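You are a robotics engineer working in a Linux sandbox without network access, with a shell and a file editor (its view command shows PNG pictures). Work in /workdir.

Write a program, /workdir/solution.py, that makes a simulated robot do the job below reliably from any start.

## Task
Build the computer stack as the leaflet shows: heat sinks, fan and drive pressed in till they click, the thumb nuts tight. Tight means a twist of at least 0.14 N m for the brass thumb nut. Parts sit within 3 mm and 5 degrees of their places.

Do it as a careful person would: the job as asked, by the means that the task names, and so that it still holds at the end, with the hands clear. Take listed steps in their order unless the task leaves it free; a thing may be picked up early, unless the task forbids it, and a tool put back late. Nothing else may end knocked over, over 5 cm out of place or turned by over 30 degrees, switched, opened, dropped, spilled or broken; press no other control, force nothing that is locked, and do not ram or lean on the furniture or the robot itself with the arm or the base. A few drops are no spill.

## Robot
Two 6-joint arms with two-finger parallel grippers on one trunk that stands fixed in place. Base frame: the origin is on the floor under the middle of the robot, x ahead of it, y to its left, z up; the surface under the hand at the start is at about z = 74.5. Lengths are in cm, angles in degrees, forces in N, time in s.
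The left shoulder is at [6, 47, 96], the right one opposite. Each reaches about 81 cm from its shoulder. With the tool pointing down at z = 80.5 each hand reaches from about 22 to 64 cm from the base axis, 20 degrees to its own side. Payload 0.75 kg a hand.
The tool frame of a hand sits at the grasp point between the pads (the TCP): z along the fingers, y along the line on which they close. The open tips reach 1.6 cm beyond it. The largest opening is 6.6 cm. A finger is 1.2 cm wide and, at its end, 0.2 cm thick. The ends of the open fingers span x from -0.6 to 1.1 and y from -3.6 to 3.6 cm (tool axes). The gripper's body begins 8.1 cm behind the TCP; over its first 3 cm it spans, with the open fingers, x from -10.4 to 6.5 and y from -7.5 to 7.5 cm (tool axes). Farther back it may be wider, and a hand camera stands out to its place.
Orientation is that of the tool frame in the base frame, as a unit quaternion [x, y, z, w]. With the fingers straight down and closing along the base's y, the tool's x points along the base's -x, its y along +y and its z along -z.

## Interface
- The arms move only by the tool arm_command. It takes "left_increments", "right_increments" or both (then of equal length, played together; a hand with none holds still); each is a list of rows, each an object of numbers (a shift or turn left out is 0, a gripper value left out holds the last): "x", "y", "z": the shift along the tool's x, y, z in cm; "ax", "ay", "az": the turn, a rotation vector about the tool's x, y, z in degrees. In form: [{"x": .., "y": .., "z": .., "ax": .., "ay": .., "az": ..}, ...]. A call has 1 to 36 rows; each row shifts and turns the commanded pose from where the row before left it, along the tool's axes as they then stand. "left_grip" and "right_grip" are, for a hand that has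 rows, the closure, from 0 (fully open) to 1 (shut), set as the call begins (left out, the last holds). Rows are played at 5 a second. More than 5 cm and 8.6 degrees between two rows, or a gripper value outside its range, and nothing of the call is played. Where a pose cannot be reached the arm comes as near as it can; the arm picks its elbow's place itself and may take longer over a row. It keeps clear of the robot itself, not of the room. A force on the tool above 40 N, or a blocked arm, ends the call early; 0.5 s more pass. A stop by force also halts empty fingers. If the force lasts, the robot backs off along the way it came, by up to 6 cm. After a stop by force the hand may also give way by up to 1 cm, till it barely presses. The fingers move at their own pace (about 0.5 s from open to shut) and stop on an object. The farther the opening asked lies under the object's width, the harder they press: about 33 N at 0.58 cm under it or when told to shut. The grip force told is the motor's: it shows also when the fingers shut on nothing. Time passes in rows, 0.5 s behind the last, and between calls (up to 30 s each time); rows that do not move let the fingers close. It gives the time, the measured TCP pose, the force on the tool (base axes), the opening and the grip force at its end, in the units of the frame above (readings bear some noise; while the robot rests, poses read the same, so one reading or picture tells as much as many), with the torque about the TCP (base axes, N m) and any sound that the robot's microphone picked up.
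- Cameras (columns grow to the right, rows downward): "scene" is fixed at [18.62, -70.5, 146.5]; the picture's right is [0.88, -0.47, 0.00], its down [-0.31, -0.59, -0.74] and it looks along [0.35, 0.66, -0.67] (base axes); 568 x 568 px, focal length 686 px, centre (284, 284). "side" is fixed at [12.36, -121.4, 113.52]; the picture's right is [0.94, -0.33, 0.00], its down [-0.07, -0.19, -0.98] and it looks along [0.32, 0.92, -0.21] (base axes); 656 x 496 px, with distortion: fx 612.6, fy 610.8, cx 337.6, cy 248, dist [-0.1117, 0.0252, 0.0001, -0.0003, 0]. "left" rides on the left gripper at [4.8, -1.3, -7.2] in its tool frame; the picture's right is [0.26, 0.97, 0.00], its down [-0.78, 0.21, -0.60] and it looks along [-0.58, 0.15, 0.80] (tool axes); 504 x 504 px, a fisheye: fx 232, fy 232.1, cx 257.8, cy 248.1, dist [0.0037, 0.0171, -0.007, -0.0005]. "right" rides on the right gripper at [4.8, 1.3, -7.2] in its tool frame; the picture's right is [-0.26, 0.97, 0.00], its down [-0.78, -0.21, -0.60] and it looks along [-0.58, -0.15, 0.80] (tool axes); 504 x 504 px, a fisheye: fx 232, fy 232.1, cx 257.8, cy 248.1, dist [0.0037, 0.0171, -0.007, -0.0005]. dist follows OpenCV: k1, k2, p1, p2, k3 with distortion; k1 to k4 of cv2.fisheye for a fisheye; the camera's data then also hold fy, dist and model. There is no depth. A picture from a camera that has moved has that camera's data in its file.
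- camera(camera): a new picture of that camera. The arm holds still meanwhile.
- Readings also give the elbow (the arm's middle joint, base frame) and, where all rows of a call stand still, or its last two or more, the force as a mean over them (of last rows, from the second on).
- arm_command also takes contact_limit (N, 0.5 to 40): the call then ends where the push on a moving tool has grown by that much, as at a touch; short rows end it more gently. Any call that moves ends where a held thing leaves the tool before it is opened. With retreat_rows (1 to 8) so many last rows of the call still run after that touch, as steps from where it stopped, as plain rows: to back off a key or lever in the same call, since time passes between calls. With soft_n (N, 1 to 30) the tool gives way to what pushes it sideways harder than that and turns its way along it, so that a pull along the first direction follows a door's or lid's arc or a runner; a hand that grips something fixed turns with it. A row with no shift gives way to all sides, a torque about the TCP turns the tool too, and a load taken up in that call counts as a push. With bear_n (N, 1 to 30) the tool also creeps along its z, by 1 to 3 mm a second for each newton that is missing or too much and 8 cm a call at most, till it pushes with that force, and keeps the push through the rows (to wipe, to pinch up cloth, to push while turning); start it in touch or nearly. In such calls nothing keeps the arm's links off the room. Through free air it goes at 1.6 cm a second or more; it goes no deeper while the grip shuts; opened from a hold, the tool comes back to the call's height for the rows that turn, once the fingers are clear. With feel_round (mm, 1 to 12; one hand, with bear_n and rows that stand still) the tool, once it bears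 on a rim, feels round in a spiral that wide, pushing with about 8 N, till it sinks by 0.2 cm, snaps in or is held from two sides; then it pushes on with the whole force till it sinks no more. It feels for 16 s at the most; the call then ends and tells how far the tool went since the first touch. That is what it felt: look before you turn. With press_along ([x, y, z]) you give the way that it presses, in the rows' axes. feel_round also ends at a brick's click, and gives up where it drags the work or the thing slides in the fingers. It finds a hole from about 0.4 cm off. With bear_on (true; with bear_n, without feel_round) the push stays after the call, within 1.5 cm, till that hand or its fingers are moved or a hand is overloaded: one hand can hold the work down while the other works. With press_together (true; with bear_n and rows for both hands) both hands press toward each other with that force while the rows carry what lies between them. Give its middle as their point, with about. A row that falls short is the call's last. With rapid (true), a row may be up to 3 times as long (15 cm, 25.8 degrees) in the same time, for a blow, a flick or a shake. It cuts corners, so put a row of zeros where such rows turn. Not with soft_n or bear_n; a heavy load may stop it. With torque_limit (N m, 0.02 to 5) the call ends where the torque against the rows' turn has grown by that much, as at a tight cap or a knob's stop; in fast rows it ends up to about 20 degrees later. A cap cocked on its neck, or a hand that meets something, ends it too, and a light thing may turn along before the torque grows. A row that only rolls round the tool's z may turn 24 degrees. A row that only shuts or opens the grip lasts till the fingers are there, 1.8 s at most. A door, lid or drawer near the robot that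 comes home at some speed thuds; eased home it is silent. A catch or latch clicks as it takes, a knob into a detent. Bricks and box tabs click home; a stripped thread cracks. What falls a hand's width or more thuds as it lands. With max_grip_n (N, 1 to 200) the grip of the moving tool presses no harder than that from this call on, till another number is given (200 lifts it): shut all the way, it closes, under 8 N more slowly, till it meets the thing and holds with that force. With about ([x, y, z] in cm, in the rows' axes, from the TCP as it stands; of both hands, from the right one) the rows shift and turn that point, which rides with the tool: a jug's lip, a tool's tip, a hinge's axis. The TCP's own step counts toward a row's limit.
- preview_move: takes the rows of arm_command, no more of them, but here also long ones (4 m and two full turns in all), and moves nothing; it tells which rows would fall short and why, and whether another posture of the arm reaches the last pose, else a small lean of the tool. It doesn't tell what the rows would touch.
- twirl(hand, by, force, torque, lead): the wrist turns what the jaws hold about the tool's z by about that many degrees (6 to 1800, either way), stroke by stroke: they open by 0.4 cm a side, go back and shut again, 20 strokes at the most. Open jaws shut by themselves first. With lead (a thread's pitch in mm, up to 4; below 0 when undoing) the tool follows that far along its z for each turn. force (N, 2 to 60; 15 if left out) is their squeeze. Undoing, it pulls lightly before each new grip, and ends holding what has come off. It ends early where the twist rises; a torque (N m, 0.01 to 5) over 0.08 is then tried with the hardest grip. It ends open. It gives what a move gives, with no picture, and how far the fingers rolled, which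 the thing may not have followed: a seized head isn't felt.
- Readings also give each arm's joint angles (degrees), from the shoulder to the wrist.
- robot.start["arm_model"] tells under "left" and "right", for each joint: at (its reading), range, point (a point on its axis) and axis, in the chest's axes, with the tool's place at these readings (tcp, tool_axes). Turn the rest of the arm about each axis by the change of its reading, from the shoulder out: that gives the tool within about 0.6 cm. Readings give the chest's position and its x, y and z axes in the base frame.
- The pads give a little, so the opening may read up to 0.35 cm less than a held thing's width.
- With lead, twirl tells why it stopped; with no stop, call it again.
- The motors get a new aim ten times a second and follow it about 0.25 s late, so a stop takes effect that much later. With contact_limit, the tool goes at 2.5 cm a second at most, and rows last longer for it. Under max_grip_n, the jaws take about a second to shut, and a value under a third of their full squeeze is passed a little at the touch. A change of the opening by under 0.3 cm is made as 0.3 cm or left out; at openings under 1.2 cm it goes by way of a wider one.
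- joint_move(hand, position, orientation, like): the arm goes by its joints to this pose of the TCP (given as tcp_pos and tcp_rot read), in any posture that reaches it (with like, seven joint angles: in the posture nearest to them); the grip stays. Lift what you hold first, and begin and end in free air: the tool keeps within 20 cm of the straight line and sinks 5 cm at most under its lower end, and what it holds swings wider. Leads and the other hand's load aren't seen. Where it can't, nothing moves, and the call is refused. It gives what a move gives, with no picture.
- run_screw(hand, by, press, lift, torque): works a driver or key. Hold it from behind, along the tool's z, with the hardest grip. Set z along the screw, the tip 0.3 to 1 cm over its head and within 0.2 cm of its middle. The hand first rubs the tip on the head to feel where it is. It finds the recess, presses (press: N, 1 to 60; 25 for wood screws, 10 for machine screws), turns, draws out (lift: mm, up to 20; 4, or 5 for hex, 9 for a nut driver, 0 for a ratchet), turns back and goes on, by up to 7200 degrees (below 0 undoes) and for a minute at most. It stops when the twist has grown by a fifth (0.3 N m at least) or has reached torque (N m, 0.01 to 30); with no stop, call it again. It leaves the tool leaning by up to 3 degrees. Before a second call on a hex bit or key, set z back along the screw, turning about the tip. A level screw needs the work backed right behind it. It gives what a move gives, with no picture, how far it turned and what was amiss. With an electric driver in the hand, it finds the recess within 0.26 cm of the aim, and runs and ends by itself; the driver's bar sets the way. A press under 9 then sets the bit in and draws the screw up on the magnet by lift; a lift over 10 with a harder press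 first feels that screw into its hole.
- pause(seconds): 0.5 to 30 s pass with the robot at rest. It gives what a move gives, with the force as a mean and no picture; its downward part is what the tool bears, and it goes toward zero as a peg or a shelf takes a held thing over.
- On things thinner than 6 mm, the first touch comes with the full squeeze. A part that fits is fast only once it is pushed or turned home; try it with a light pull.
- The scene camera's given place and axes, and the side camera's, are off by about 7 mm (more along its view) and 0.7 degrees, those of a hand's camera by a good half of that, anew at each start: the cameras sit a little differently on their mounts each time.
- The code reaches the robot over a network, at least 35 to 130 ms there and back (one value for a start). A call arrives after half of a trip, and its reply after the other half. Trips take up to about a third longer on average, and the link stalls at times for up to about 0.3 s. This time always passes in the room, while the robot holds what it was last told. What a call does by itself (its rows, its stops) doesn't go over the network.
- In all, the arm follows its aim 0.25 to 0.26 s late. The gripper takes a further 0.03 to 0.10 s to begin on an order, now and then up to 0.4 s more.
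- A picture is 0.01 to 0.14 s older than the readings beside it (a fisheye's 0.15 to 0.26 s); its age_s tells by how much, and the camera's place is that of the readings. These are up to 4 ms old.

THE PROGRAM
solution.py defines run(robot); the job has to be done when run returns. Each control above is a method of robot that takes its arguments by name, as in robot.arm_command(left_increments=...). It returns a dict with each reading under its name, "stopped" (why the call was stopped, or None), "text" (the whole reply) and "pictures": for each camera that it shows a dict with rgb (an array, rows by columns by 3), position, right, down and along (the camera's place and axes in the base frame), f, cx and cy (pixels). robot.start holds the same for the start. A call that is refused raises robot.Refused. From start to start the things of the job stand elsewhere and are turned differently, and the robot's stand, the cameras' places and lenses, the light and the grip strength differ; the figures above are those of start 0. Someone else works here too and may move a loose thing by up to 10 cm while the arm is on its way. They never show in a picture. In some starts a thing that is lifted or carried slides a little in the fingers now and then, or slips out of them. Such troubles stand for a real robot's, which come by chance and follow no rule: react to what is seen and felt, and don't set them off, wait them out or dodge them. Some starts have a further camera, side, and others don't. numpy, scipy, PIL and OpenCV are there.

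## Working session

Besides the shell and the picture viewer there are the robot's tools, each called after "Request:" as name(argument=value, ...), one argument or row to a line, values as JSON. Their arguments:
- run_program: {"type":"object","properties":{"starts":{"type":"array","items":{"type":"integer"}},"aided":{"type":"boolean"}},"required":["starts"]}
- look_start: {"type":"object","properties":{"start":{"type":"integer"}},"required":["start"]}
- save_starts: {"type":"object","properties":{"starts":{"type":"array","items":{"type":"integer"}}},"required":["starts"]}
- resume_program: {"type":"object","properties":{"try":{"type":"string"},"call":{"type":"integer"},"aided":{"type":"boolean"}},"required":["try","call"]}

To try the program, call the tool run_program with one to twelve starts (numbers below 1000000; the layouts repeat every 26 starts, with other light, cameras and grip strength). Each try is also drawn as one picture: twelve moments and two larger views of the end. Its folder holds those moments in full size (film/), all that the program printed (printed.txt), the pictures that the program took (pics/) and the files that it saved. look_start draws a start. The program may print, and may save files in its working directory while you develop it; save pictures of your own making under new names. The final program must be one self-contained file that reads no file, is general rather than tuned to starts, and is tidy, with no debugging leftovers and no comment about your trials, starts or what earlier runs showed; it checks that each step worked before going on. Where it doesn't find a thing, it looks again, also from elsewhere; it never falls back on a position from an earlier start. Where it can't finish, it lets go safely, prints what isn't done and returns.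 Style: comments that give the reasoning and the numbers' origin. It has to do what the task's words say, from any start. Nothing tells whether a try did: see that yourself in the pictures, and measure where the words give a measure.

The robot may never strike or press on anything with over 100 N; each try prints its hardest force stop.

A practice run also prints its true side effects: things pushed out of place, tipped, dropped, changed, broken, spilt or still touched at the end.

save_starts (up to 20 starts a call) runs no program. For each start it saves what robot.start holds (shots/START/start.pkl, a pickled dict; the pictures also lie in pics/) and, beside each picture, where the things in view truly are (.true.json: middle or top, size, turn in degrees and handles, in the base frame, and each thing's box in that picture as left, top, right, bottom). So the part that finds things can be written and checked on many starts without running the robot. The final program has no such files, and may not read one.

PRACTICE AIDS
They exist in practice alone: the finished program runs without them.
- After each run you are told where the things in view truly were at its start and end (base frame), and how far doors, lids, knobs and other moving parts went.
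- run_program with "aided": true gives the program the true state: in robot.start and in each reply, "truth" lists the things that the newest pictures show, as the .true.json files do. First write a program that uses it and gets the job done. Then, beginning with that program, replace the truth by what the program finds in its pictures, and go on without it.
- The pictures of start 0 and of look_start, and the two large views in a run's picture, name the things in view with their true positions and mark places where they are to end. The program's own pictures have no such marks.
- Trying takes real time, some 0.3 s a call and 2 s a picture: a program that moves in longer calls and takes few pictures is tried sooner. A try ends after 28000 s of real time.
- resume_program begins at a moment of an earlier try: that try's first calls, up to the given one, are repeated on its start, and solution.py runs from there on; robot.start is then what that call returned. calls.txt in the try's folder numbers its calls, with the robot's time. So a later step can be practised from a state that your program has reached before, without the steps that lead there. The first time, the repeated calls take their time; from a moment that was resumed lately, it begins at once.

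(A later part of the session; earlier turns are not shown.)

```bash
cd /workdir; cat src/d_arm.py src/e_map.py
```

```text
# ---------------------------------------------------------------------------
# The arms
# ---------------------------------------------------------------------------

TABLE = 74.5
DOWN = np.diag([-1.0, 1.0, -1.0])
REAL_JOINTS = [0, 1, 3, 4, 5, 6]   # the readings list a third joint that is fixed
HAND_LENGTH = 20.0                 # from the wrist's centre to the TCP
ARM_LENGTH = 59.3                  # to the wrist's centre, with the elbow still bent by 24 degrees

# Measured on the arm: how far each joint trails its command while it moves, how far
# gravity bends it per cm of lever, and how stiff it is (N cm per radian).
TRAIL = np.array([0.12, 0.78, 0.45, 0.15, 0.23, 0.2]) * DEG
SAG = np.array([0, 0.022, 0.014, 0, 0, 0]) * DEG
STIFFNESS = np.array([117, 630, 540, 30, 100, 30]) / DEG


def tool_rotation(yaw, lean=0.0, side=0.0):
    """Fingers down and turned by yaw. lean swings their tips away from the camera's side."""
    return about_z(yaw) @ turn((0, -lean * DEG, 0)) @ turn((side * DEG, 0, 0)) @ DOWN


def at_height(where, z):
    return shift(z=z - where[2, 3]) @ where


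class Link:
    """The connection to the robot. It keeps the newest readings and counts the snaps heard."""

    def __init__(self, robot):
        self.robot, self.start, self.readings = robot, robot.start, robot.start
        self.snaps = 0

    def call(self, name, **arguments):
        self.readings = getattr(self.robot, name)(**arguments)
        self.snaps += any(sound in self.readings.get("heard", "") for sound in ("snap", "click"))
        NOTE("call", name, self.readings)  #DEV
        return self.readings

    def shot(self, camera):
        return self.robot.camera(camera=camera)["pictures"][camera]


class Arm:
    """One arm, steered in true poses.

    The true joint angles differ from their readings by constant offsets, which
    the map estimates from the pictures, along with the camera's mount.
    """

    def __init__(self, link, hand):
        self.link, self.hand = link, hand
        model, chest = link.start["arm_model"][hand], link.start["chest position"]
        self.home = np.array(model["at"])[REAL_JOINTS] * DEG
        self.limits = np.array(model["range"])[REAL_JOINTS] * DEG
        self.points = np.array(model["point"])[REAL_JOINTS] + chest
        self.axes = unit(np.array(model["axis"])[REAL_JOINTS])
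        self.home_tool = squared_up(pose(np.array(model["tool_axes"]).T,
                                         np.add(model["tcp"], chest)))
        self.shoulder = self.points[1]
        self.offsets = np.zeros(6)
        self.mount = inverse(self.read_pose()) @ Picture(link.start["pictures"][hand]).told
        self.command = self.read_pose()
        self.bias = np.zeros(6)
        self.load = None   # the thing in the fingers, with its pose in the tool's axes
        self.tint = None   # the table's colour as this arm's camera shows it

    def reading(self, name):
        return self.link.readings[f"{self.hand}_{name}"]

    def read_pose(self):
        return pose(Rotation.from_quat(self.reading("tcp_rot")).as_matrix(),
                    self.reading("tcp_pos"))

    def forward(self, joints):
        """The tool's pose at these joint angles, and its 6 x 6 Jacobian."""
        moved, axes, points = np.eye(4), [], []
        for axis, point, angle in zip(self.axes, self.points, joints - self.home):
            axes.append(moved[:3, :3] @ axis)
            points.append(moved[:3, :3] @ point + moved[:3, 3])
            rotation = turn(axis * angle)
            moved = moved @ pose(rotation, point - rotation @ point)
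        tool = moved @ self.home_tool
        return tool, np.c_[np.cross(axes, tool[:3, 3] - points), axes].T

    def solve(self, target, joints):
        """The joint angles nearest to the given ones that reach the target."""
        scale = np.repeat([1.0, HAND_LENGTH], 3)
        for _ in range(40):
            tool, jacobian = self.forward(joints)
            miss = scale * np.r_[target[:3, 3] - tool[:3, 3],
                                 turn_vector(target[:3, :3] @ tool[:3, :3].T)]
            if length(miss) < 1e-3:
                break
            jacobian = jacobian * scale[:, None]
            step = np.linalg.solve(jacobian.T @ jacobian + 0.05 * np.eye(6), jacobian.T @ miss)
            joints = joints + step * min(1, 0.35 / np.abs(step).max())
            joints[2] = max(joints[2], 8 * DEG)
        return joints

    def posture(self, target):
        """The joint angles for a target, with the elbow up and the roll within its range."""
        toward = heading(target[:3, 3] - self.shoulder)
        joints = np.array([toward * self.axes[0, 2], 45, 55, 0, 70, 0]) * DEG
        tool, jacobian = self.forward(joints)
        aligned = swing(target[:3, 2], tool[:3, 2]) @ target[:3, :3]
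        joints[5] = turn_vector(aligned @ tool[:3, :3].T) @ jacobian[3:, 5]
        joints = self.solve(target, joints)
        joints[5] = wrap(joints[5], 2 * np.pi)
        return joints

    def wrist(self, target):
        """The wrist's centre, from the shoulder, with the tool at the target."""
        return target[:3, 3] - HAND_LENGTH * target[:3, 2] - self.shoulder

    def reaches(self, target):
        return 24 < length(self.wrist(target)) < ARM_LENGTH

    def within_reach(self, target):
        """The target, drawn toward the shoulder at its own height if it is too far."""
        wrist = self.wrist(target)
        room = np.sqrt((ARM_LENGTH + 0.4) ** 2 - wrist[2] ** 2)
        return shift(*wrist[:2] * min(0, room / length(wrist[:2]) - 1)) @ target

    def strain(self, target):
        """A cost for the posture. A straight wrist would make the forearm spin."""
        joints = self.posture(target)
        margin = np.minimum(joints - self.limits[:, 0], self.limits[:, 1] - joints).min()
        if margin < 12 * DEG or joints[4] < 20 * DEG or abs(joints[3]) > 95 * DEG:
            return np.inf
        return (abs(joints[3]) + 0.3 * abs(joints[5] - self.joints[5])) / 2

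    @property
    def joints(self):
        """The true joint angles. The pose's reading refines theirs, which are rounded."""
        joints = np.array(self.reading("joint angles"))[REAL_JOINTS] * DEG
        tool, jacobian = self.forward(joints)
        miss, slopes = self.read_pose()[:3, 3] - tool[:3, 3], jacobian[:3]
        fine = slopes.T @ np.linalg.solve(slopes @ slopes.T + 100 * np.eye(3), miss)
        return joints + fine + self.offsets

    @property
    def tool(self):
        return self.forward(self.joints)[0]

    @property
    def opening(self):
        return self.reading("grip_width")

    def _aim(self, joints, direction, push):
        """The pose to command so that joints moving in this direction arrive and push."""
        jacobian = self.forward(joints)[1]
        lead = TRAIL * direction + SAG * jacobian[2] + self.bias
        return self.forward(joints - self.offsets + lead + push @ jacobian[:3] / STIFFNESS)[0]

    def _rows(self, aims):
        """Rows within the robot's limits (5 cm, 8.6 degrees) that pass through the aims."""
        rows = []
        for aim in aims:
            way = aim[:3, 3] - self.command[:3, 3]
            spin = turn_vector(self.command[:3, :3].T @ aim[:3, :3])
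            count = int(max(length(way) / 4.9, length(spin) / (8.4 * DEG))) + 1
            for k in range(count):
                step = (self.command[:3, :3] @ turn(spin * k / count)).T @ way
                values = np.r_[step, spin / DEG] / count
                rows.append(dict(zip(("x", "y", "z", "ax", "ay", "az"), map(float, values))))
            self.command = aim
        return rows

    def _play(self, rows, opening=None, **settings):
        if opening is not None:
            settings[f"{self.hand}_grip"] = float(np.clip(1 - opening / FULL_OPENING, 0, 1))
        for first in range(0, len(rows), 36):
            part = {f"{self.hand}_increments": rows[first:first + 36]}
            if self.link.call("arm_command", **part, **settings)["stopped"]:
                self.command = self.read_pose()
                return False
        return True

    def path(self, joints, target, step):
        """Joint angles along a straight line, at most step cm apart and ever closer at its end."""
        place, last = self.forward(joints)[0][:3, 3], self.posture(target)
        spin = np.abs(last - joints)[[0, 3, 5]].sum()
        count = int(1.5 * max(length(target[:3, 3] - place) / step, spin / (8 * DEG))) + 1
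        for share in 1 - (1 - np.arange(1, count + 1) / count) ** 1.5:
            between = joints + share * (last - joints)
            passing = pose(self.forward(between)[0][:3, :3],
                           place + share * (target[:3, 3] - place))
            yield share, self.solve(self.within_reach(passing), between)

    def move(self, *targets, step=4.0, opening=None, push=0.0, learn=0.3):
        """Goes straight from target to target, and at the last pushes down with push N.

        Returns whether the robot played it all. What the joints miss at the end
        goes into the bias with the share learn, which must be 0 in touch.
        """
        joints, aims = self.joints, []
        for target in targets:
            first = joints
            path = list(self.path(first, self.within_reach(target), step))
            for (share, following), (before, _) in zip(path, [(0, None)] + path):
                direction = np.tanh((following - joints) / (share - before) / (0.2 * DEG))
                joints = following
                force = push * share * (target is targets[-1])
                aims.append(self._aim(joints, direction, -UP * force))
        done = self._play(self._rows(aims) + [{"x": 0.0}], opening)
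        if done:
            self.bias += learn * np.clip(joints - self.joints, -DEG, DEG)
        NOTE("move", self.hand, self.tool[:3, 3] - targets[-1][:3, 3], push, self.reading("force"), self.opening)  #DEV
        return done

    def grip(self, opening):
        self._play([{"x": 0.0}], opening)

    def roll(self, degrees, step, opening=None, feed=0.0, **settings):
        """Turns about the tool's axis, by the last joint alone. Returns whether it got there."""
        count = int(abs(degrees) / step) + 1
        self.command = self.command @ pose(about_z(degrees), feed * UP)
        rows = [{"az": float(degrees / count), "z": feed / count}] * count
        # The fingers get 0.6 s to open or shut first.
        return self._play([{"x": 0.0}] * 3 * (opening is not None) + rows, opening, **settings)

    def guess_command(self):
        """Takes the commanded pose for the one that would hold the arm where it is."""
        self.command = self._aim(self.joints, 0, np.zeros(3))

    def synchronise(self):
        """Makes the commanded pose known again. To be used in free air."""
        self.guess_command()
        self.link.call("joint_move", hand=self.hand,
                       position=[float(value) for value in self.command[:3, 3]],
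                       orientation=[float(value) for value in
                                    Rotation.from_matrix(self.command[:3, :3]).as_quat()])
# ---------------------------------------------------------------------------
# The map: where the things are and how the arms err, in one Kalman filter
# ---------------------------------------------------------------------------

# How far the joints' readings may be off, from the shoulder to the wrist. The task gives
# 2 to 6 degrees at the fingertips; fits show that the two rolling joints bring most of it.
OFFSET_DOUBT = np.array([1.5, 0.4, 0.4, 3.0, 0.8, 3.0]) * DEG


class View:
    """A picture from a hand's camera, with the fingers marked as hiding the room."""

    def __init__(self, arm, shot):
        self.arm, self.read_joints = arm, arm.joints - arm.offsets
        self.load = arm.load
        self.picture = picture = Picture(shot)
        to_camera, shares = inverse(arm.mount), np.linspace(0, 1, 5)[:, None]
        for hull in finger_hulls(arm.opening):
            points = hull[:, None, None] + (hull[None, :, None] - hull[:, None, None]) * shares
            pixels = picture.project(apply(to_camera, points.reshape(-1, 3)))
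            picture.cover(cv2.convexHull(pixels.astype(np.float32))[:, 0], margin=2)
        # The gripper's body fills the picture from 72 degrees off the fingers' direction.
        picture.free[picture.all_rays() @ arm.mount[2, :3] < 0.3] = 0

    @property
    def tool(self):
        return self.arm.forward(self.read_joints + self.arm.offsets)[0]

    @property
    def camera(self):
        return self.tool @ self.arm.mount

    def pixels(self, points):
        return self.picture.project(apply(inverse(self.camera), points))


class Thing:
    """The frame or a loose part, with its true pose in the base frame."""

    def __init__(self, kind, model, where, on_table=False):
        self.kind, self.model, self.pose, self.on_table = kind, model, where, on_table
        self.radius = length(kind.size) / 2
        self.misses = self.setbacks = 0   # views that didn't show it; failed tries to take it

    @property
    def middle(self):
        return apply(self.pose, self.kind.size[2] / 2 * UP)

    @property
    def lying(self):
        return abs(self.pose[2, 2]) < 0.6


class Load:
    """A thing in the fingers, with its pose in the tool's axes."""

    def __init__(self, thing, where, width):
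        self.kind, self.model, self.pose, self.width = thing.kind, thing.model, where, width
        # The closing fingers square the part and bring it to their middle.
        if self.kind.period:
            face = np.abs(where[1, :2]).argmax()
            across = where[:3, face] * np.sign(where[1, face])
        else:
            across = unit((0, 1, 0) - where[1, 2] * where[:3, 2])
        held = apply(where, (-0.85, -2.1, 1.0) if self.kind is MAIN else (0, 0, 0))
        square = pose(swing(across, (0, 1, 0)))
        self.pose = shift(held[0], 0, held[2]) @ square @ shift(*-held) @ where

    @property
    def sits_well(self):
        """Whether it can be built in as it is held. A nut must lie on the wrist's axis."""
        lean = angle_between(self.pose[:3, 2], -UP)
        if self.kind is NUT:
            return lean < 4 and abs(self.pose[0, 3]) < 0.25
        return lean < (35 if self.kind in BOARDS else 6)

    def inspect(self, view):
        """Measures how the thing sits in the fingers. It may have slid or turned there."""
        mount, best = view.arm.mount, None
        for doubt in (spread([0.08, 0.05, 0.07], [1.0, 1.5, 1.0]),
                      spread([0.3, 0.06, 0.3], [2, 6, 2]), spread([0.6, 0.08, 0.6], [3, 14, 3])):
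            fit = Fit(view.picture, self.model, inverse(mount) @ self.pose,
                      in_own_axes(doubt, self.pose)).search()
            if best is None or fit.merit > best.merit + 0.08 * best.expected:
                best = fit
        NOTE("load", self.kind.name, best, to_twist(mount @ best.pose @ inverse(self.pose)), (mount @ best.pose)[:3, 3])  #DEV
        if best.support > 0.4:
            self.pose = mount @ best.pose
        return best.support > 0.4


class Map:
    """Twelve unknowns for each arm (joint offsets, camera mount) and six for each thing."""

    def __init__(self, arms):
        self.arms, self.things = list(arms), []
        # The fingers fix the camera's mount to 0.2 mm at their tips, but less well its turn.
        own = block_diag(np.diag(OFFSET_DOUBT ** 2), spread(0.02, 0.25))
        self.covariance = block_diag(*[own] * len(self.arms))

    def _slot(self, thing):
        first = 12 * len(self.arms) + 6 * self.things.index(thing)
        return slice(first, first + 6)

    def add(self, thing, doubt):
        self.things.append(thing)
        self.covariance = block_diag(self.covariance, in_own_axes(doubt, thing.pose))
        return thing

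    def remove(self, thing):
        slot = self._slot(thing)
        self.covariance = np.delete(np.delete(self.covariance, slot, 0), slot, 1)
        self.things.remove(thing)

    def loosen(self, thing, doubt):
        slot = self._slot(thing)
        self.covariance[slot, slot] += in_own_axes(doubt, thing.pose)

    def _slopes(self, view, thing):
        """How the thing's twist, as the camera sees it, depends on the unknowns."""
        tool, jacobian = view.arm.forward(view.read_joints + view.arm.offsets)
        causes = np.c_[jacobian, block_diag(tool[:3, :3], tool[:3, :3])]
        causes[:3] += np.cross(causes[3:].T, thing.pose[:3, 3] - tool[:3, 3]).T
        slopes = np.zeros((6, len(self.covariance)))
        first = 12 * self.arms.index(view.arm)
        slopes[:, first:first + 12] = -block_diag(*[thing.pose[:3, :3].T] * 2) @ causes
        slopes[:, self._slot(thing)] = np.eye(6)
        return slopes

    def fit(self, view, thing, covers=(), more=np.zeros((6, 6))):
        """A fit that is to search as widely as the map doubts the thing's pose, and more."""
        slopes, to_camera = self._slopes(view, thing), inverse(view.camera)
        # The calibrated arm still errs by 0.3 mm and 0.1 degrees from picture to picture.
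        scatter = 0.03 + 0.1 * DEG * max(length(apply(to_camera, thing.middle)) - 10, 0)
        doubt = slopes @ self.covariance @ slopes.T + spread(scatter, 0.12)
        doubt += in_own_axes(more, thing.pose)
        covers = [(model, to_camera @ where) for model, where in covers]
        return Fit(view.picture, thing.model, to_camera @ thing.pose, doubt, covers)

    def accept(self, view, thing, fit):
        """Takes what the fit has learnt into all the unknowns."""
        gain = self.covariance @ self._slopes(view, thing).T @ fit.prior
        change = gain @ fit.twist
        self.covariance -= gain @ (fit.doubt - fit.covariance) @ gain.T
        self.covariance = (self.covariance + self.covariance.T) / 2
        for arm, part in zip(self.arms, change[:12 * len(self.arms)].reshape(-1, 12)):
            arm.offsets = arm.offsets + part[:6]
            arm.mount = squared_up(from_twist(part[6:]) @ arm.mount)
        for each in self.things:
            each.pose = squared_up(each.pose @ from_twist(change[self._slot(each)]))
```

```bash
cd /workdir; cat src/f_finder.py src/g_scene.py
```

```text
# ---------------------------------------------------------------------------
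# Finding things that are not on the map yet
# ---------------------------------------------------------------------------

RACK = 1.2   # the height on which the long boards wait


def disc(radius):
    size = 2 * max(round(radius), 1) + 1
    return cv2.getStructuringElement(cv2.MORPH_ELLIPSE, (size, size))


def grown(mask, radius):
    return cv2.dilate(mask.astype(np.uint8), disc(radius)) > 0


def closed(mask, radius):
    return cv2.morphologyEx(mask.astype(np.uint8), cv2.MORPH_CLOSE, disc(radius)) > 0


def opened(mask, radius):
    return cv2.morphologyEx(mask.astype(np.uint8), cv2.MORPH_OPEN, disc(radius)) > 0


def fill_hull(image, pixels, value=1):
    hull = cv2.convexHull(np.clip(pixels, -5000, 5000).astype(np.float32))
    cv2.fillConvexPoly(image, np.rint(hull * 16).astype(np.int32), value, shift=4)
    return image


class Overhead:
    """A view redrawn as a camera in its place would see it looking straight down.

    Columns run along the base's x and rows along its y. The pixels are sorted
    into classes by their colour relative to the grey table's.
    """

    HALF, FOCAL = 300, 210.0   # to 55 degrees from the vertical, about as fine as the fisheye

    def __init__(self, view):
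        self.view, self.camera = view, view.camera
        self.eye = self.camera[:3, 3]
        self.scale = self.FOCAL / (self.eye[2] - TABLE)
        grid = np.indices((2 * self.HALF,) * 2, np.float32)[::-1].transpose(1, 2, 0)
        rays = np.dstack([grid - self.HALF, np.full(grid.shape[:2], -self.FOCAL, np.float32)])
        source = view.picture.project(rays @ self.camera[:3, :3].astype(np.float32))
        self.free = view.picture.is_free(source)
        self.ground = self.places(grid, 0)
        rgb = view.picture.colours(source).clip(1, 255)
        if view.arm.tint is None:
            # The middle of the table's near side, where the first picture is taken.
            middle = np.abs(self.ground[..., :2] - (36, 5)).max(-1) < 12
            view.arm.tint = np.median(rgb[self.free & middle], 0)
        hue, saturation, value = cv2.split(cv2.cvtColor(rgb / view.arm.tint, cv2.COLOR_RGB2HSV))
        self.hue = wrap(hue)
        self.grey = self.free & (saturation < 0.13)
        self.value = value = value / np.median(value[self.grey | ~self.grey.any()])
        # Shadows are wide and soft, so darkness is judged against a median over 14 cm.
        coarse = (np.where(self.free, value, 1)[::5, ::5].clip(0, 1.1) * 200).astype(np.uint8)
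        around = cv2.resize(cv2.medianBlur(coarse, min(2 * int(1.4 * self.scale) + 1, 61)),
                            value.shape) / 200
        coloured = self.free & (saturation > 0.27) & (saturation * value > 0.12)
        self.classes = {name: coloured & (self.hue > low) & (self.hue <= high)
                        for name, low, high in (("warm", 12, 72), ("red", -18, 12),
                                                ("blue", -170, -125), ("purple", -110, -35))}
        self.classes["dark"] = self.free & (value < 0.62 * around) & ~coloured
        self.slope = np.dstack([cv2.Sobel(np.log(value + 0.15), -1, *order, scale=1 / 8)
                                for order in ((1, 0), (0, 1))]) * opened(self.free, 2)[..., None]
        self.steepness = np.linalg.norm(self.slope, axis=-1)
        self.classes["striped"] = self._striped() & ~coloured
        self.bare = self._bare()

    def pixels(self, points):
        below = np.maximum(self.eye[2] - points[..., 2:], 1)
        return self.HALF + self.FOCAL * (points[..., :2] - self.eye[:2]) / below

    def places(self, pixels, height):
        """Where the pixels' rays meet a level above the table."""
        flat = (pixels - self.HALF) / self.FOCAL * (self.eye[2] - TABLE - height) + self.eye[:2]
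        return np.concatenate([flat, np.full_like(flat[..., :1], TABLE + height)], -1)

    def _striped(self):
        """Fields of parallel lines, such as the panel's slots."""
        x, y = (self.slope / (self.steepness[..., None] + 0.02)).transpose(2, 0, 1)
        xx, xy, yy = (cv2.GaussianBlur(product, (0, 0), 0.35 * self.scale)
                      for product in (x * x, x * y, y * y))
        aligned = np.hypot(xx - yy, 2 * xy)
        return opened((aligned > 0.6 * (xx + yy)) & (aligned > 0.2), 1.1 * self.scale)

    def _bare(self):
        """Large even areas of the table's colour. The white peg plate is too bright for it."""
        even = self.grey & (cv2.blur(self.steepness, (3, 3)) < 0.035)
        count, labels, stats, _ = cv2.connectedComponentsWithStats(opened(even, 1).astype(np.uint8))
        bare = np.zeros_like(even)
        for label in range(1, count):
            if stats[label, cv2.CC_STAT_AREA] > 40 * self.scale ** 2:
                area = labels == label
                bare |= area & (0.5 < np.median(self.value[area]) < 1.2)
        return bare

    def silhouette(self, model, where):
        image = np.zeros(self.free.shape, np.uint8)
        for corners in model.corners():
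            fill_hull(image, self.pixels(apply(where, corners)))
        return image > 0

    def blobs(self, kind, hidden):
        """The patches of a kind's class, closed over the gaps that fins and sockets leave."""
        gap = 0.6 if kind in (MAIN, ADDON) else 0.25
        mask = opened(closed(self.classes[kind.colour] & ~hidden, gap * self.scale), 1)
        count, labels, stats, _ = cv2.connectedComponentsWithStats(mask.astype(np.uint8))
        return [Blob(self, labels == label) for label in range(1, count)
                if stats[label, cv2.CC_STAT_AREA] > 0.8 * self.scale ** 2]


class Blob:
    """A patch of one class in an overhead view."""

    def __init__(self, overhead, mask):
        self.overhead, self.mask = overhead, mask
        self.pixels = cv2.findNonZero(mask.astype(np.uint8))[:, 0].astype(np.float32)
        self.hue = np.median(overhead.hue[mask])
        self.hull = cv2.convexHull(self.pixels)[:, 0]
        self.area = cv2.contourArea(self.hull) / overhead.scale ** 2

    def rectangle(self, height):
        """The middle, heading, length and width of the rectangle round it on a level."""
        flat = self.overhead.places(self.hull, height)[:, :2].astype(np.float32)
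        middle, sides, angle = cv2.minAreaRect(flat)
        return (np.r_[middle, TABLE + height], angle + 90 * (sides[1] > sides[0]),
                max(sides), min(sides))

    def overlap(self, model, where, visible):
        """Shared over joint area of its hull and a model's visible silhouette."""
        shape = self.overhead.silhouette(model, where)
        own = fill_hull(np.zeros(shape.shape, np.uint8), self.hull) > 0
        if np.count_nonzero(shape & visible) < 0.7 * np.count_nonzero(shape):
            return 0.0
        return np.count_nonzero(shape & own & visible) / np.count_nonzero((shape | own) & visible)


def frame_guesses(blob):
    """The orange stripe is 13.2 x 0.7 cm; the plate lies to either side of it."""
    middle, yaw, long, wide = blob.rectangle(PLATE_TOP)
    if not (8 < long < 15 and wide < 1.6):
        return []
    return [pose(about_z(yaw + flip), middle) @ shift(0, 3.645, -PLATE_TOP) for flip in (0, 180)]


def board_guesses(kind, blob):
    """The purple board shows whole, the panel by its field of slots (7.3 x 3.3 cm)."""
    middle, yaw, long, wide = blob.rectangle(RACK)
    longs, wides = ((9, 15), (4.5, 8)) if kind is ADDON else ((5, 14), (2.2, 7.5))
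    if not (longs[0] < long < longs[1] and wides[0] < wide < wides[1]):
        return []
    return [pose(about_z(yaw + flip), middle) for flip in range(0, kind.period, 180)]


def main_guesses(blob):
    """The main board may lean on something, and may form one blob with a dark neighbour."""
    middle, yaw, long, wide = blob.rectangle(0.9)
    if not (6.5 < long < 16 and 3.8 < wide < 12):
        return []
    tilts = [np.eye(3)] + [turn(about_z(way) @ (20 * DEG, 0, 0)) for way in range(0, 360, 45)]
    return [pose(about_z(yaw + spin) @ tilt, middle) @ shift(z=-0.3)
            for spin in range(0, 360, 18) for tilt in tilts]


def part_guesses(kind, blob, visible):
    """The resting pose whose silhouette covers the blob best, if it does so well."""
    width, depth, height = kind.size
    if not 0.5 * width * depth < blob.area < 1.4 * (width + 0.3) * (depth + 1.5 * height):
        return []
    rests = [(about_z(yaw), height / 2) for yaw in range(0, max(kind.period, 1), 10)]
    if not kind.period:
        rests += [(about_z(yaw) @ turn((0, np.pi / 2, 0)), width / 2) for yaw in range(0, 180, 15)]
    moments = cv2.moments(blob.hull)
    centre = np.array([moments["m10"], moments["m01"]]) / moments["m00"]
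    guesses = [pose(rotation, blob.overhead.places(centre, level)) @ shift(z=-height / 2)
               for rotation, level in rests]
    overlaps = np.array([blob.overlap(kind.model, guess, visible) for guess in guesses])
    return [guesses[k] for k in {0 if not kind.period else overlaps.argmax(), overlaps.argmax()}
            if overlaps[k] > 0.55]


def recognise(kind, model, blob, visible):
    """The best fit of a kind to a blob, or None."""
    view = blob.overhead.view
    if not kind.hues[0] <= blob.hue <= kind.hues[1]:
        return None
    if kind is FRAME:
        guesses, doubt = frame_guesses(blob), spread([1.0, 0.3, 0.5], [3, 3, 2])
    elif kind is MAIN:
        guesses, doubt = main_guesses(blob), spread([0.6, 0.6, 0.6], [6, 6, 4])
    elif kind in BOARDS:
        guesses, doubt = board_guesses(kind, blob), spread([0.8, 0.4, 0.6], [3, 3, 4])
    else:
        guesses, doubt = part_guesses(kind, blob, visible), spread(0.25, [2.5, 2.5, 7])
    to_camera = inverse(blob.overhead.camera)
    fits = [Fit(view.picture, model, to_camera @ guess, in_own_axes(doubt, guess))
            for guess in guesses]
    if len(fits) > 8:
        fits = sorted(fits, key=lambda fit: -fit.candidates(1)[0][0])[:8]
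    return max((fit.search() for fit in fits), key=lambda fit: fit.merit, default=None)
# ---------------------------------------------------------------------------
# The scene: the table's top and the things on it
# ---------------------------------------------------------------------------

CELL = 0.25
GRID = np.dstack([*np.meshgrid(np.arange(16, 92, CELL), np.arange(-56, 72, CELL))])
NUDGE = spread([0.6, 0.6, 0.02], [0.1, 0.1, 5])


def cells(points):
    return (np.asarray(points)[..., :2] - GRID[0, 0]) / CELL


def at_cells(layer, points):
    index = np.clip(np.rint(cells(points)), 0, np.array(layer.shape[1::-1]) - 1).astype(int)
    return layer[index[..., 1], index[..., 0]]


def raise_heights(heights, model, where):
    """Enters a model's solids into a layer of heights above the table."""
    for corners in model.corners():
        corners = apply(where, corners)
        first = np.maximum(np.floor(cells(corners).min(0)), 0).astype(int)
        last = np.ceil(cells(corners).max(0)).astype(int) + 1
        window = heights[first[1]:max(last[1], 0), first[0]:max(last[0], 0)]
        if window.size:
            inside = fill_hull(np.zeros(window.shape, np.uint8), cells(corners) - first)
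            np.maximum(window, inside * (corners[:, 2].max() - TABLE), out=window)
    return heights


class Floor:
    """Where the table is bare, how far this work place reaches and what else stands on it."""

    def __init__(self, overheads, things):
        ground = np.dstack([GRID, np.full(GRID.shape[:2], TABLE)])
        bare, white, yellow = np.zeros((3, *GRID.shape[:2]), bool)
        for overhead in overheads:
            source = overhead.pixels(ground).astype(np.float32)
            layers = (overhead.bare, overhead.grey & (overhead.value > 1.2),
                      overhead.classes["warm"])
            for total, layer in zip((bare, white, yellow), layers):
                total |= cv2.remap(layer.astype(np.uint8), source, None, cv2.INTER_NEAREST) > 0
        leaflet = self._leaflet(bare, white)
        # Yellow tape bounds the work place. It ends 2.5 cm short of the table's edge.
        pieces = ndimage.label(opened(bare & ~yellow & (leaflet == 0), 1.6 / CELL))[0]
        before_robot = pieces[np.abs(GRID - (38, 5)).max(-1) < 12]
        own = np.isin(pieces, before_robot[before_robot > 0])
        own = fill_hull(np.zeros(own.shape, np.uint8), cells(GRID[own])) > 0
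        self.station = grown(own, 3.5 / CELL) & (leaflet < 1)
        footprints = np.zeros(own.shape, np.float32)
        for thing in things:
            if thing.on_table:
                raise_heights(footprints, thing.model, thing.pose)
        clear = own & (bare | grown(footprints > 0, 1.0 / CELL))
        # Whatever else covers the table is the rack or the peg plate, 1.5 cm high at most.
        self.heights = np.maximum(1.5 * opened(~clear, 0.3 / CELL), leaflet).astype(np.float32)

    @staticmethod
    def _leaflet(bare, white):
        """The heights of the leaflet: 42 cm wide and 28 high, rising at up to 70 degrees.

        Its foot is the line with bare table before it and white paper behind it.
        """
        offsets = np.dstack([*np.meshgrid(*[np.arange(-92, 93) * CELL] * 2)])
        best = (-np.inf,)
        for yaw in np.arange(-40, 41, 2.5):
            depth, across = (offsets @ about_z(yaw)[:2, :2]).transpose(2, 0, 1)
            before, behind = ((np.abs(across) < 21) & (np.abs(depth - middle) < 0.75)
                              for middle in (-0.75, 0.75))
            score = sum(cv2.filter2D(layer.astype(np.float32), -1, kernel.astype(np.float32),
                                     borderType=cv2.BORDER_CONSTANT)
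                        for layer, kernel in ((bare, before - 1.0 * behind), (white, behind)))
            score[GRID[..., 0] < 45] = 0
            best = max(best, (score.max(), yaw, score.argmax()))
        _, yaw, cell = best
        depth, across = ((GRID - GRID.reshape(-1, 2)[cell]) @ about_z(yaw)[:2, :2]).T
        return (np.clip(2.7 * (depth + 0.3), 0, 28) * (np.abs(across) < 23)).T


class Scene:
    """Keeps the map up to date from the views."""

    def __init__(self, arms):
        self.map, self.floor = Map(arms), None
        # The frame's model takes in the parts as they are built into it.
        self.models = {kind: kind.model for kind in KINDS} | {FRAME: frame_model()}
        self.loose = {kind: kind.count for kind in KINDS}

    def all_of(self, kind):
        return [thing for thing in self.map.things if thing.kind is kind]

    def covers(self, view, place, radius, but=None):
        """The things that may hide some of a ball from the camera."""
        eye = view.camera[:3, 3]
        found = [(view.load.model, view.tool @ view.load.pose)] if view.load else []
        for thing in self.map.things:
            share = np.clip((thing.middle - eye) @ unit(place - eye), 0, length(place - eye))
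            gap = length(eye + share * unit(place - eye) - thing.middle)
            if thing is not but and gap < radius + thing.radius:
                found.append((thing.model, thing.pose))
        return found

    def track(self, view, thing):
        """Finds a known thing again. Returns None if too little of it can show in the view."""
        covers = self.covers(view, thing.middle, thing.radius, thing)
        fit = self.map.fit(view, thing, covers)
        sighting = fit.sighting()[0]
        if sighting.weights.sum() < min(0.5 * sighting.whole, 70):
            return None
        fit.search()
        found = fit.support > 0.42 and fit.surprise < 16
        if not found or fit.support < 0.6:
            # It may have been nudged, which mustn't be taken for an error of the arm.
            wider = self.map.fit(view, thing, covers, NUDGE).search()
            if wider.support > (fit.support + 0.1 if found else 0.55) and wider.surprise < 16:
                self.map.loosen(thing, NUDGE)
                fit, found = wider, True
                NOTE("nudged", thing.kind.name, fit, fit.twist)  #DEV
        NOTE("track", thing.kind.name, fit, found)  #DEV
        if found:
            self.map.accept(view, thing, fit)
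        thing.misses = 0 if found else thing.misses + 1
        return found

    def update(self, view, search=False, reach=40):
        """Tracks the things in view, the large first, as they correct the camera's pose best.

        If one is missing, or on request, the view is searched for things not on the map.
        """
        eye = view.camera[:3, 3]
        for thing in sorted(self.map.things, key=lambda thing: -thing.radius):
            if length(thing.middle - eye) < reach and self.track(view, thing) is False:
                search = True
        if search:
            self.discover(view)

    def confirm(self, view, thing):
        """Whether a close view shows the thing about where the map has it."""
        thing.misses += 1
        self.update(view, reach=max(24, length(thing.middle - view.camera[:3, 3]) + 1))
        return not thing.misses and thing in self.map.things

    def _forget(self, overhead):
        """A missed thing stays an obstacle until its place is seen bare or it is found anew."""
        for thing in [thing for thing in self.map.things if thing.misses]:
            shape = overhead.silhouette(thing.model, thing.pose)
            others = sum(not other.misses for other in self.all_of(thing.kind))
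            if others >= self.loose[thing.kind] or (
                    np.count_nonzero(overhead.bare & shape) > 0.75 * np.count_nonzero(shape)):
                self.map.remove(thing)

    def discover(self, view):
        """Adds the things to the map that the view shows and the map lacks."""
        overhead = Overhead(view)
        hidden = np.zeros_like(overhead.free)
        for thing in self.map.things:
            if not thing.misses:
                hidden |= overhead.silhouette(thing.model, thing.pose)
        if view.load:
            hidden |= overhead.silhouette(view.load.model, view.tool @ view.load.pose)
        for kind in KINDS:
            known = sum(not thing.misses for thing in self.all_of(kind))
            if not self.loose[kind] or kind.count == known == 1:
                continue
            for blob in overhead.blobs(kind, grown(hidden, 0.2 * overhead.scale)):
                place = overhead.places(blob.hull.mean(0), 1.0)
                if not at_cells(self.floor.station, place):
                    continue
                visible = overhead.free & ~hidden
                fit = recognise(kind, self.models[kind], blob, visible)
                if fit is None:
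                    continue
                where = overhead.camera @ fit.pose
                overlap = blob.overlap(kind.model, where, visible)
                sighting = fit.sighting()[0]
                NOTE("new", kind.name, fit, overlap, blob.hue, where[:3, 3])  #DEV
                if fit.support > 0.55 and fit.expected > 0.7 * sighting.whole and (
                        kind not in SMALL_PARTS or overlap > 0.65):
                    self._enter(view, overhead, kind, fit)
                    hidden |= overhead.silhouette(fit.model, where)
                    if kind.count == 1:
                        break
        self._forget(overhead)

    def _enter(self, view, overhead, kind, fit):
        """Puts a newly found thing on the map, resting as it must."""
        where, eye = view.camera @ fit.pose, view.camera[:3, 3]
        shape = overhead.silhouette(kind.model, overhead.camera @ fit.pose)
        ring = grown(shape, 1.2 * overhead.scale) & ~grown(shape, 0.6 * overhead.scale)
        on_table = kind is FRAME or (kind not in BOARDS and overhead.bare[ring].mean() > 0.3)
        thing = Thing(kind, fit.model, where, on_table)
        if kind is MAIN:
            doubt = spread([3, 3, 1], 15)
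        else:
            ray = thing.middle - eye
            level = (kind.size[0] if thing.lying else kind.size[2]) / 2 + (
                0 if on_table else RACK if kind in BOARDS else 0.6)
            axis = unit(where[:3, 2] * (1, 1, 0)) if thing.lying else UP
            thing.pose = pose(swing(where[:3, 2], axis) @ where[:3, :3],
                              eye + ray * (TABLE + level - eye[2]) / ray[2]
                              - axis * kind.size[2] / 2)
            doubt = spread([3, 3, 0.02], [0.2, 0.2, 15]) if on_table else spread(
                [3, 3, 0.4], [1.5, 1.5, 15])
        for lost in [lost for lost in self.map.things if lost.misses]:
            if (lost.kind is kind or lost.kind in SMALL_PARTS) and (
                    length(lost.middle - thing.middle) < 1.5):
                self.map.remove(lost)
        self.map.add(thing, doubt)
        again = self.map.fit(view, thing)
        again.twist = to_twist(inverse(again.guess) @ fit.pose)
        self.map.accept(view, thing, again.refine())

    def take_in(self, views):
        """Maps the table and everything on it from a round of views."""
        self.floor = Floor([Overhead(view) for view in views], [])
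        for view in views:
            self.update(view, search=True)
        self.floor = Floor([Overhead(view) for view in views], self.map.things)
        for thing in list(self.map.things):
            if not at_cells(self.floor.station, thing.middle):
                self.map.remove(thing)
```

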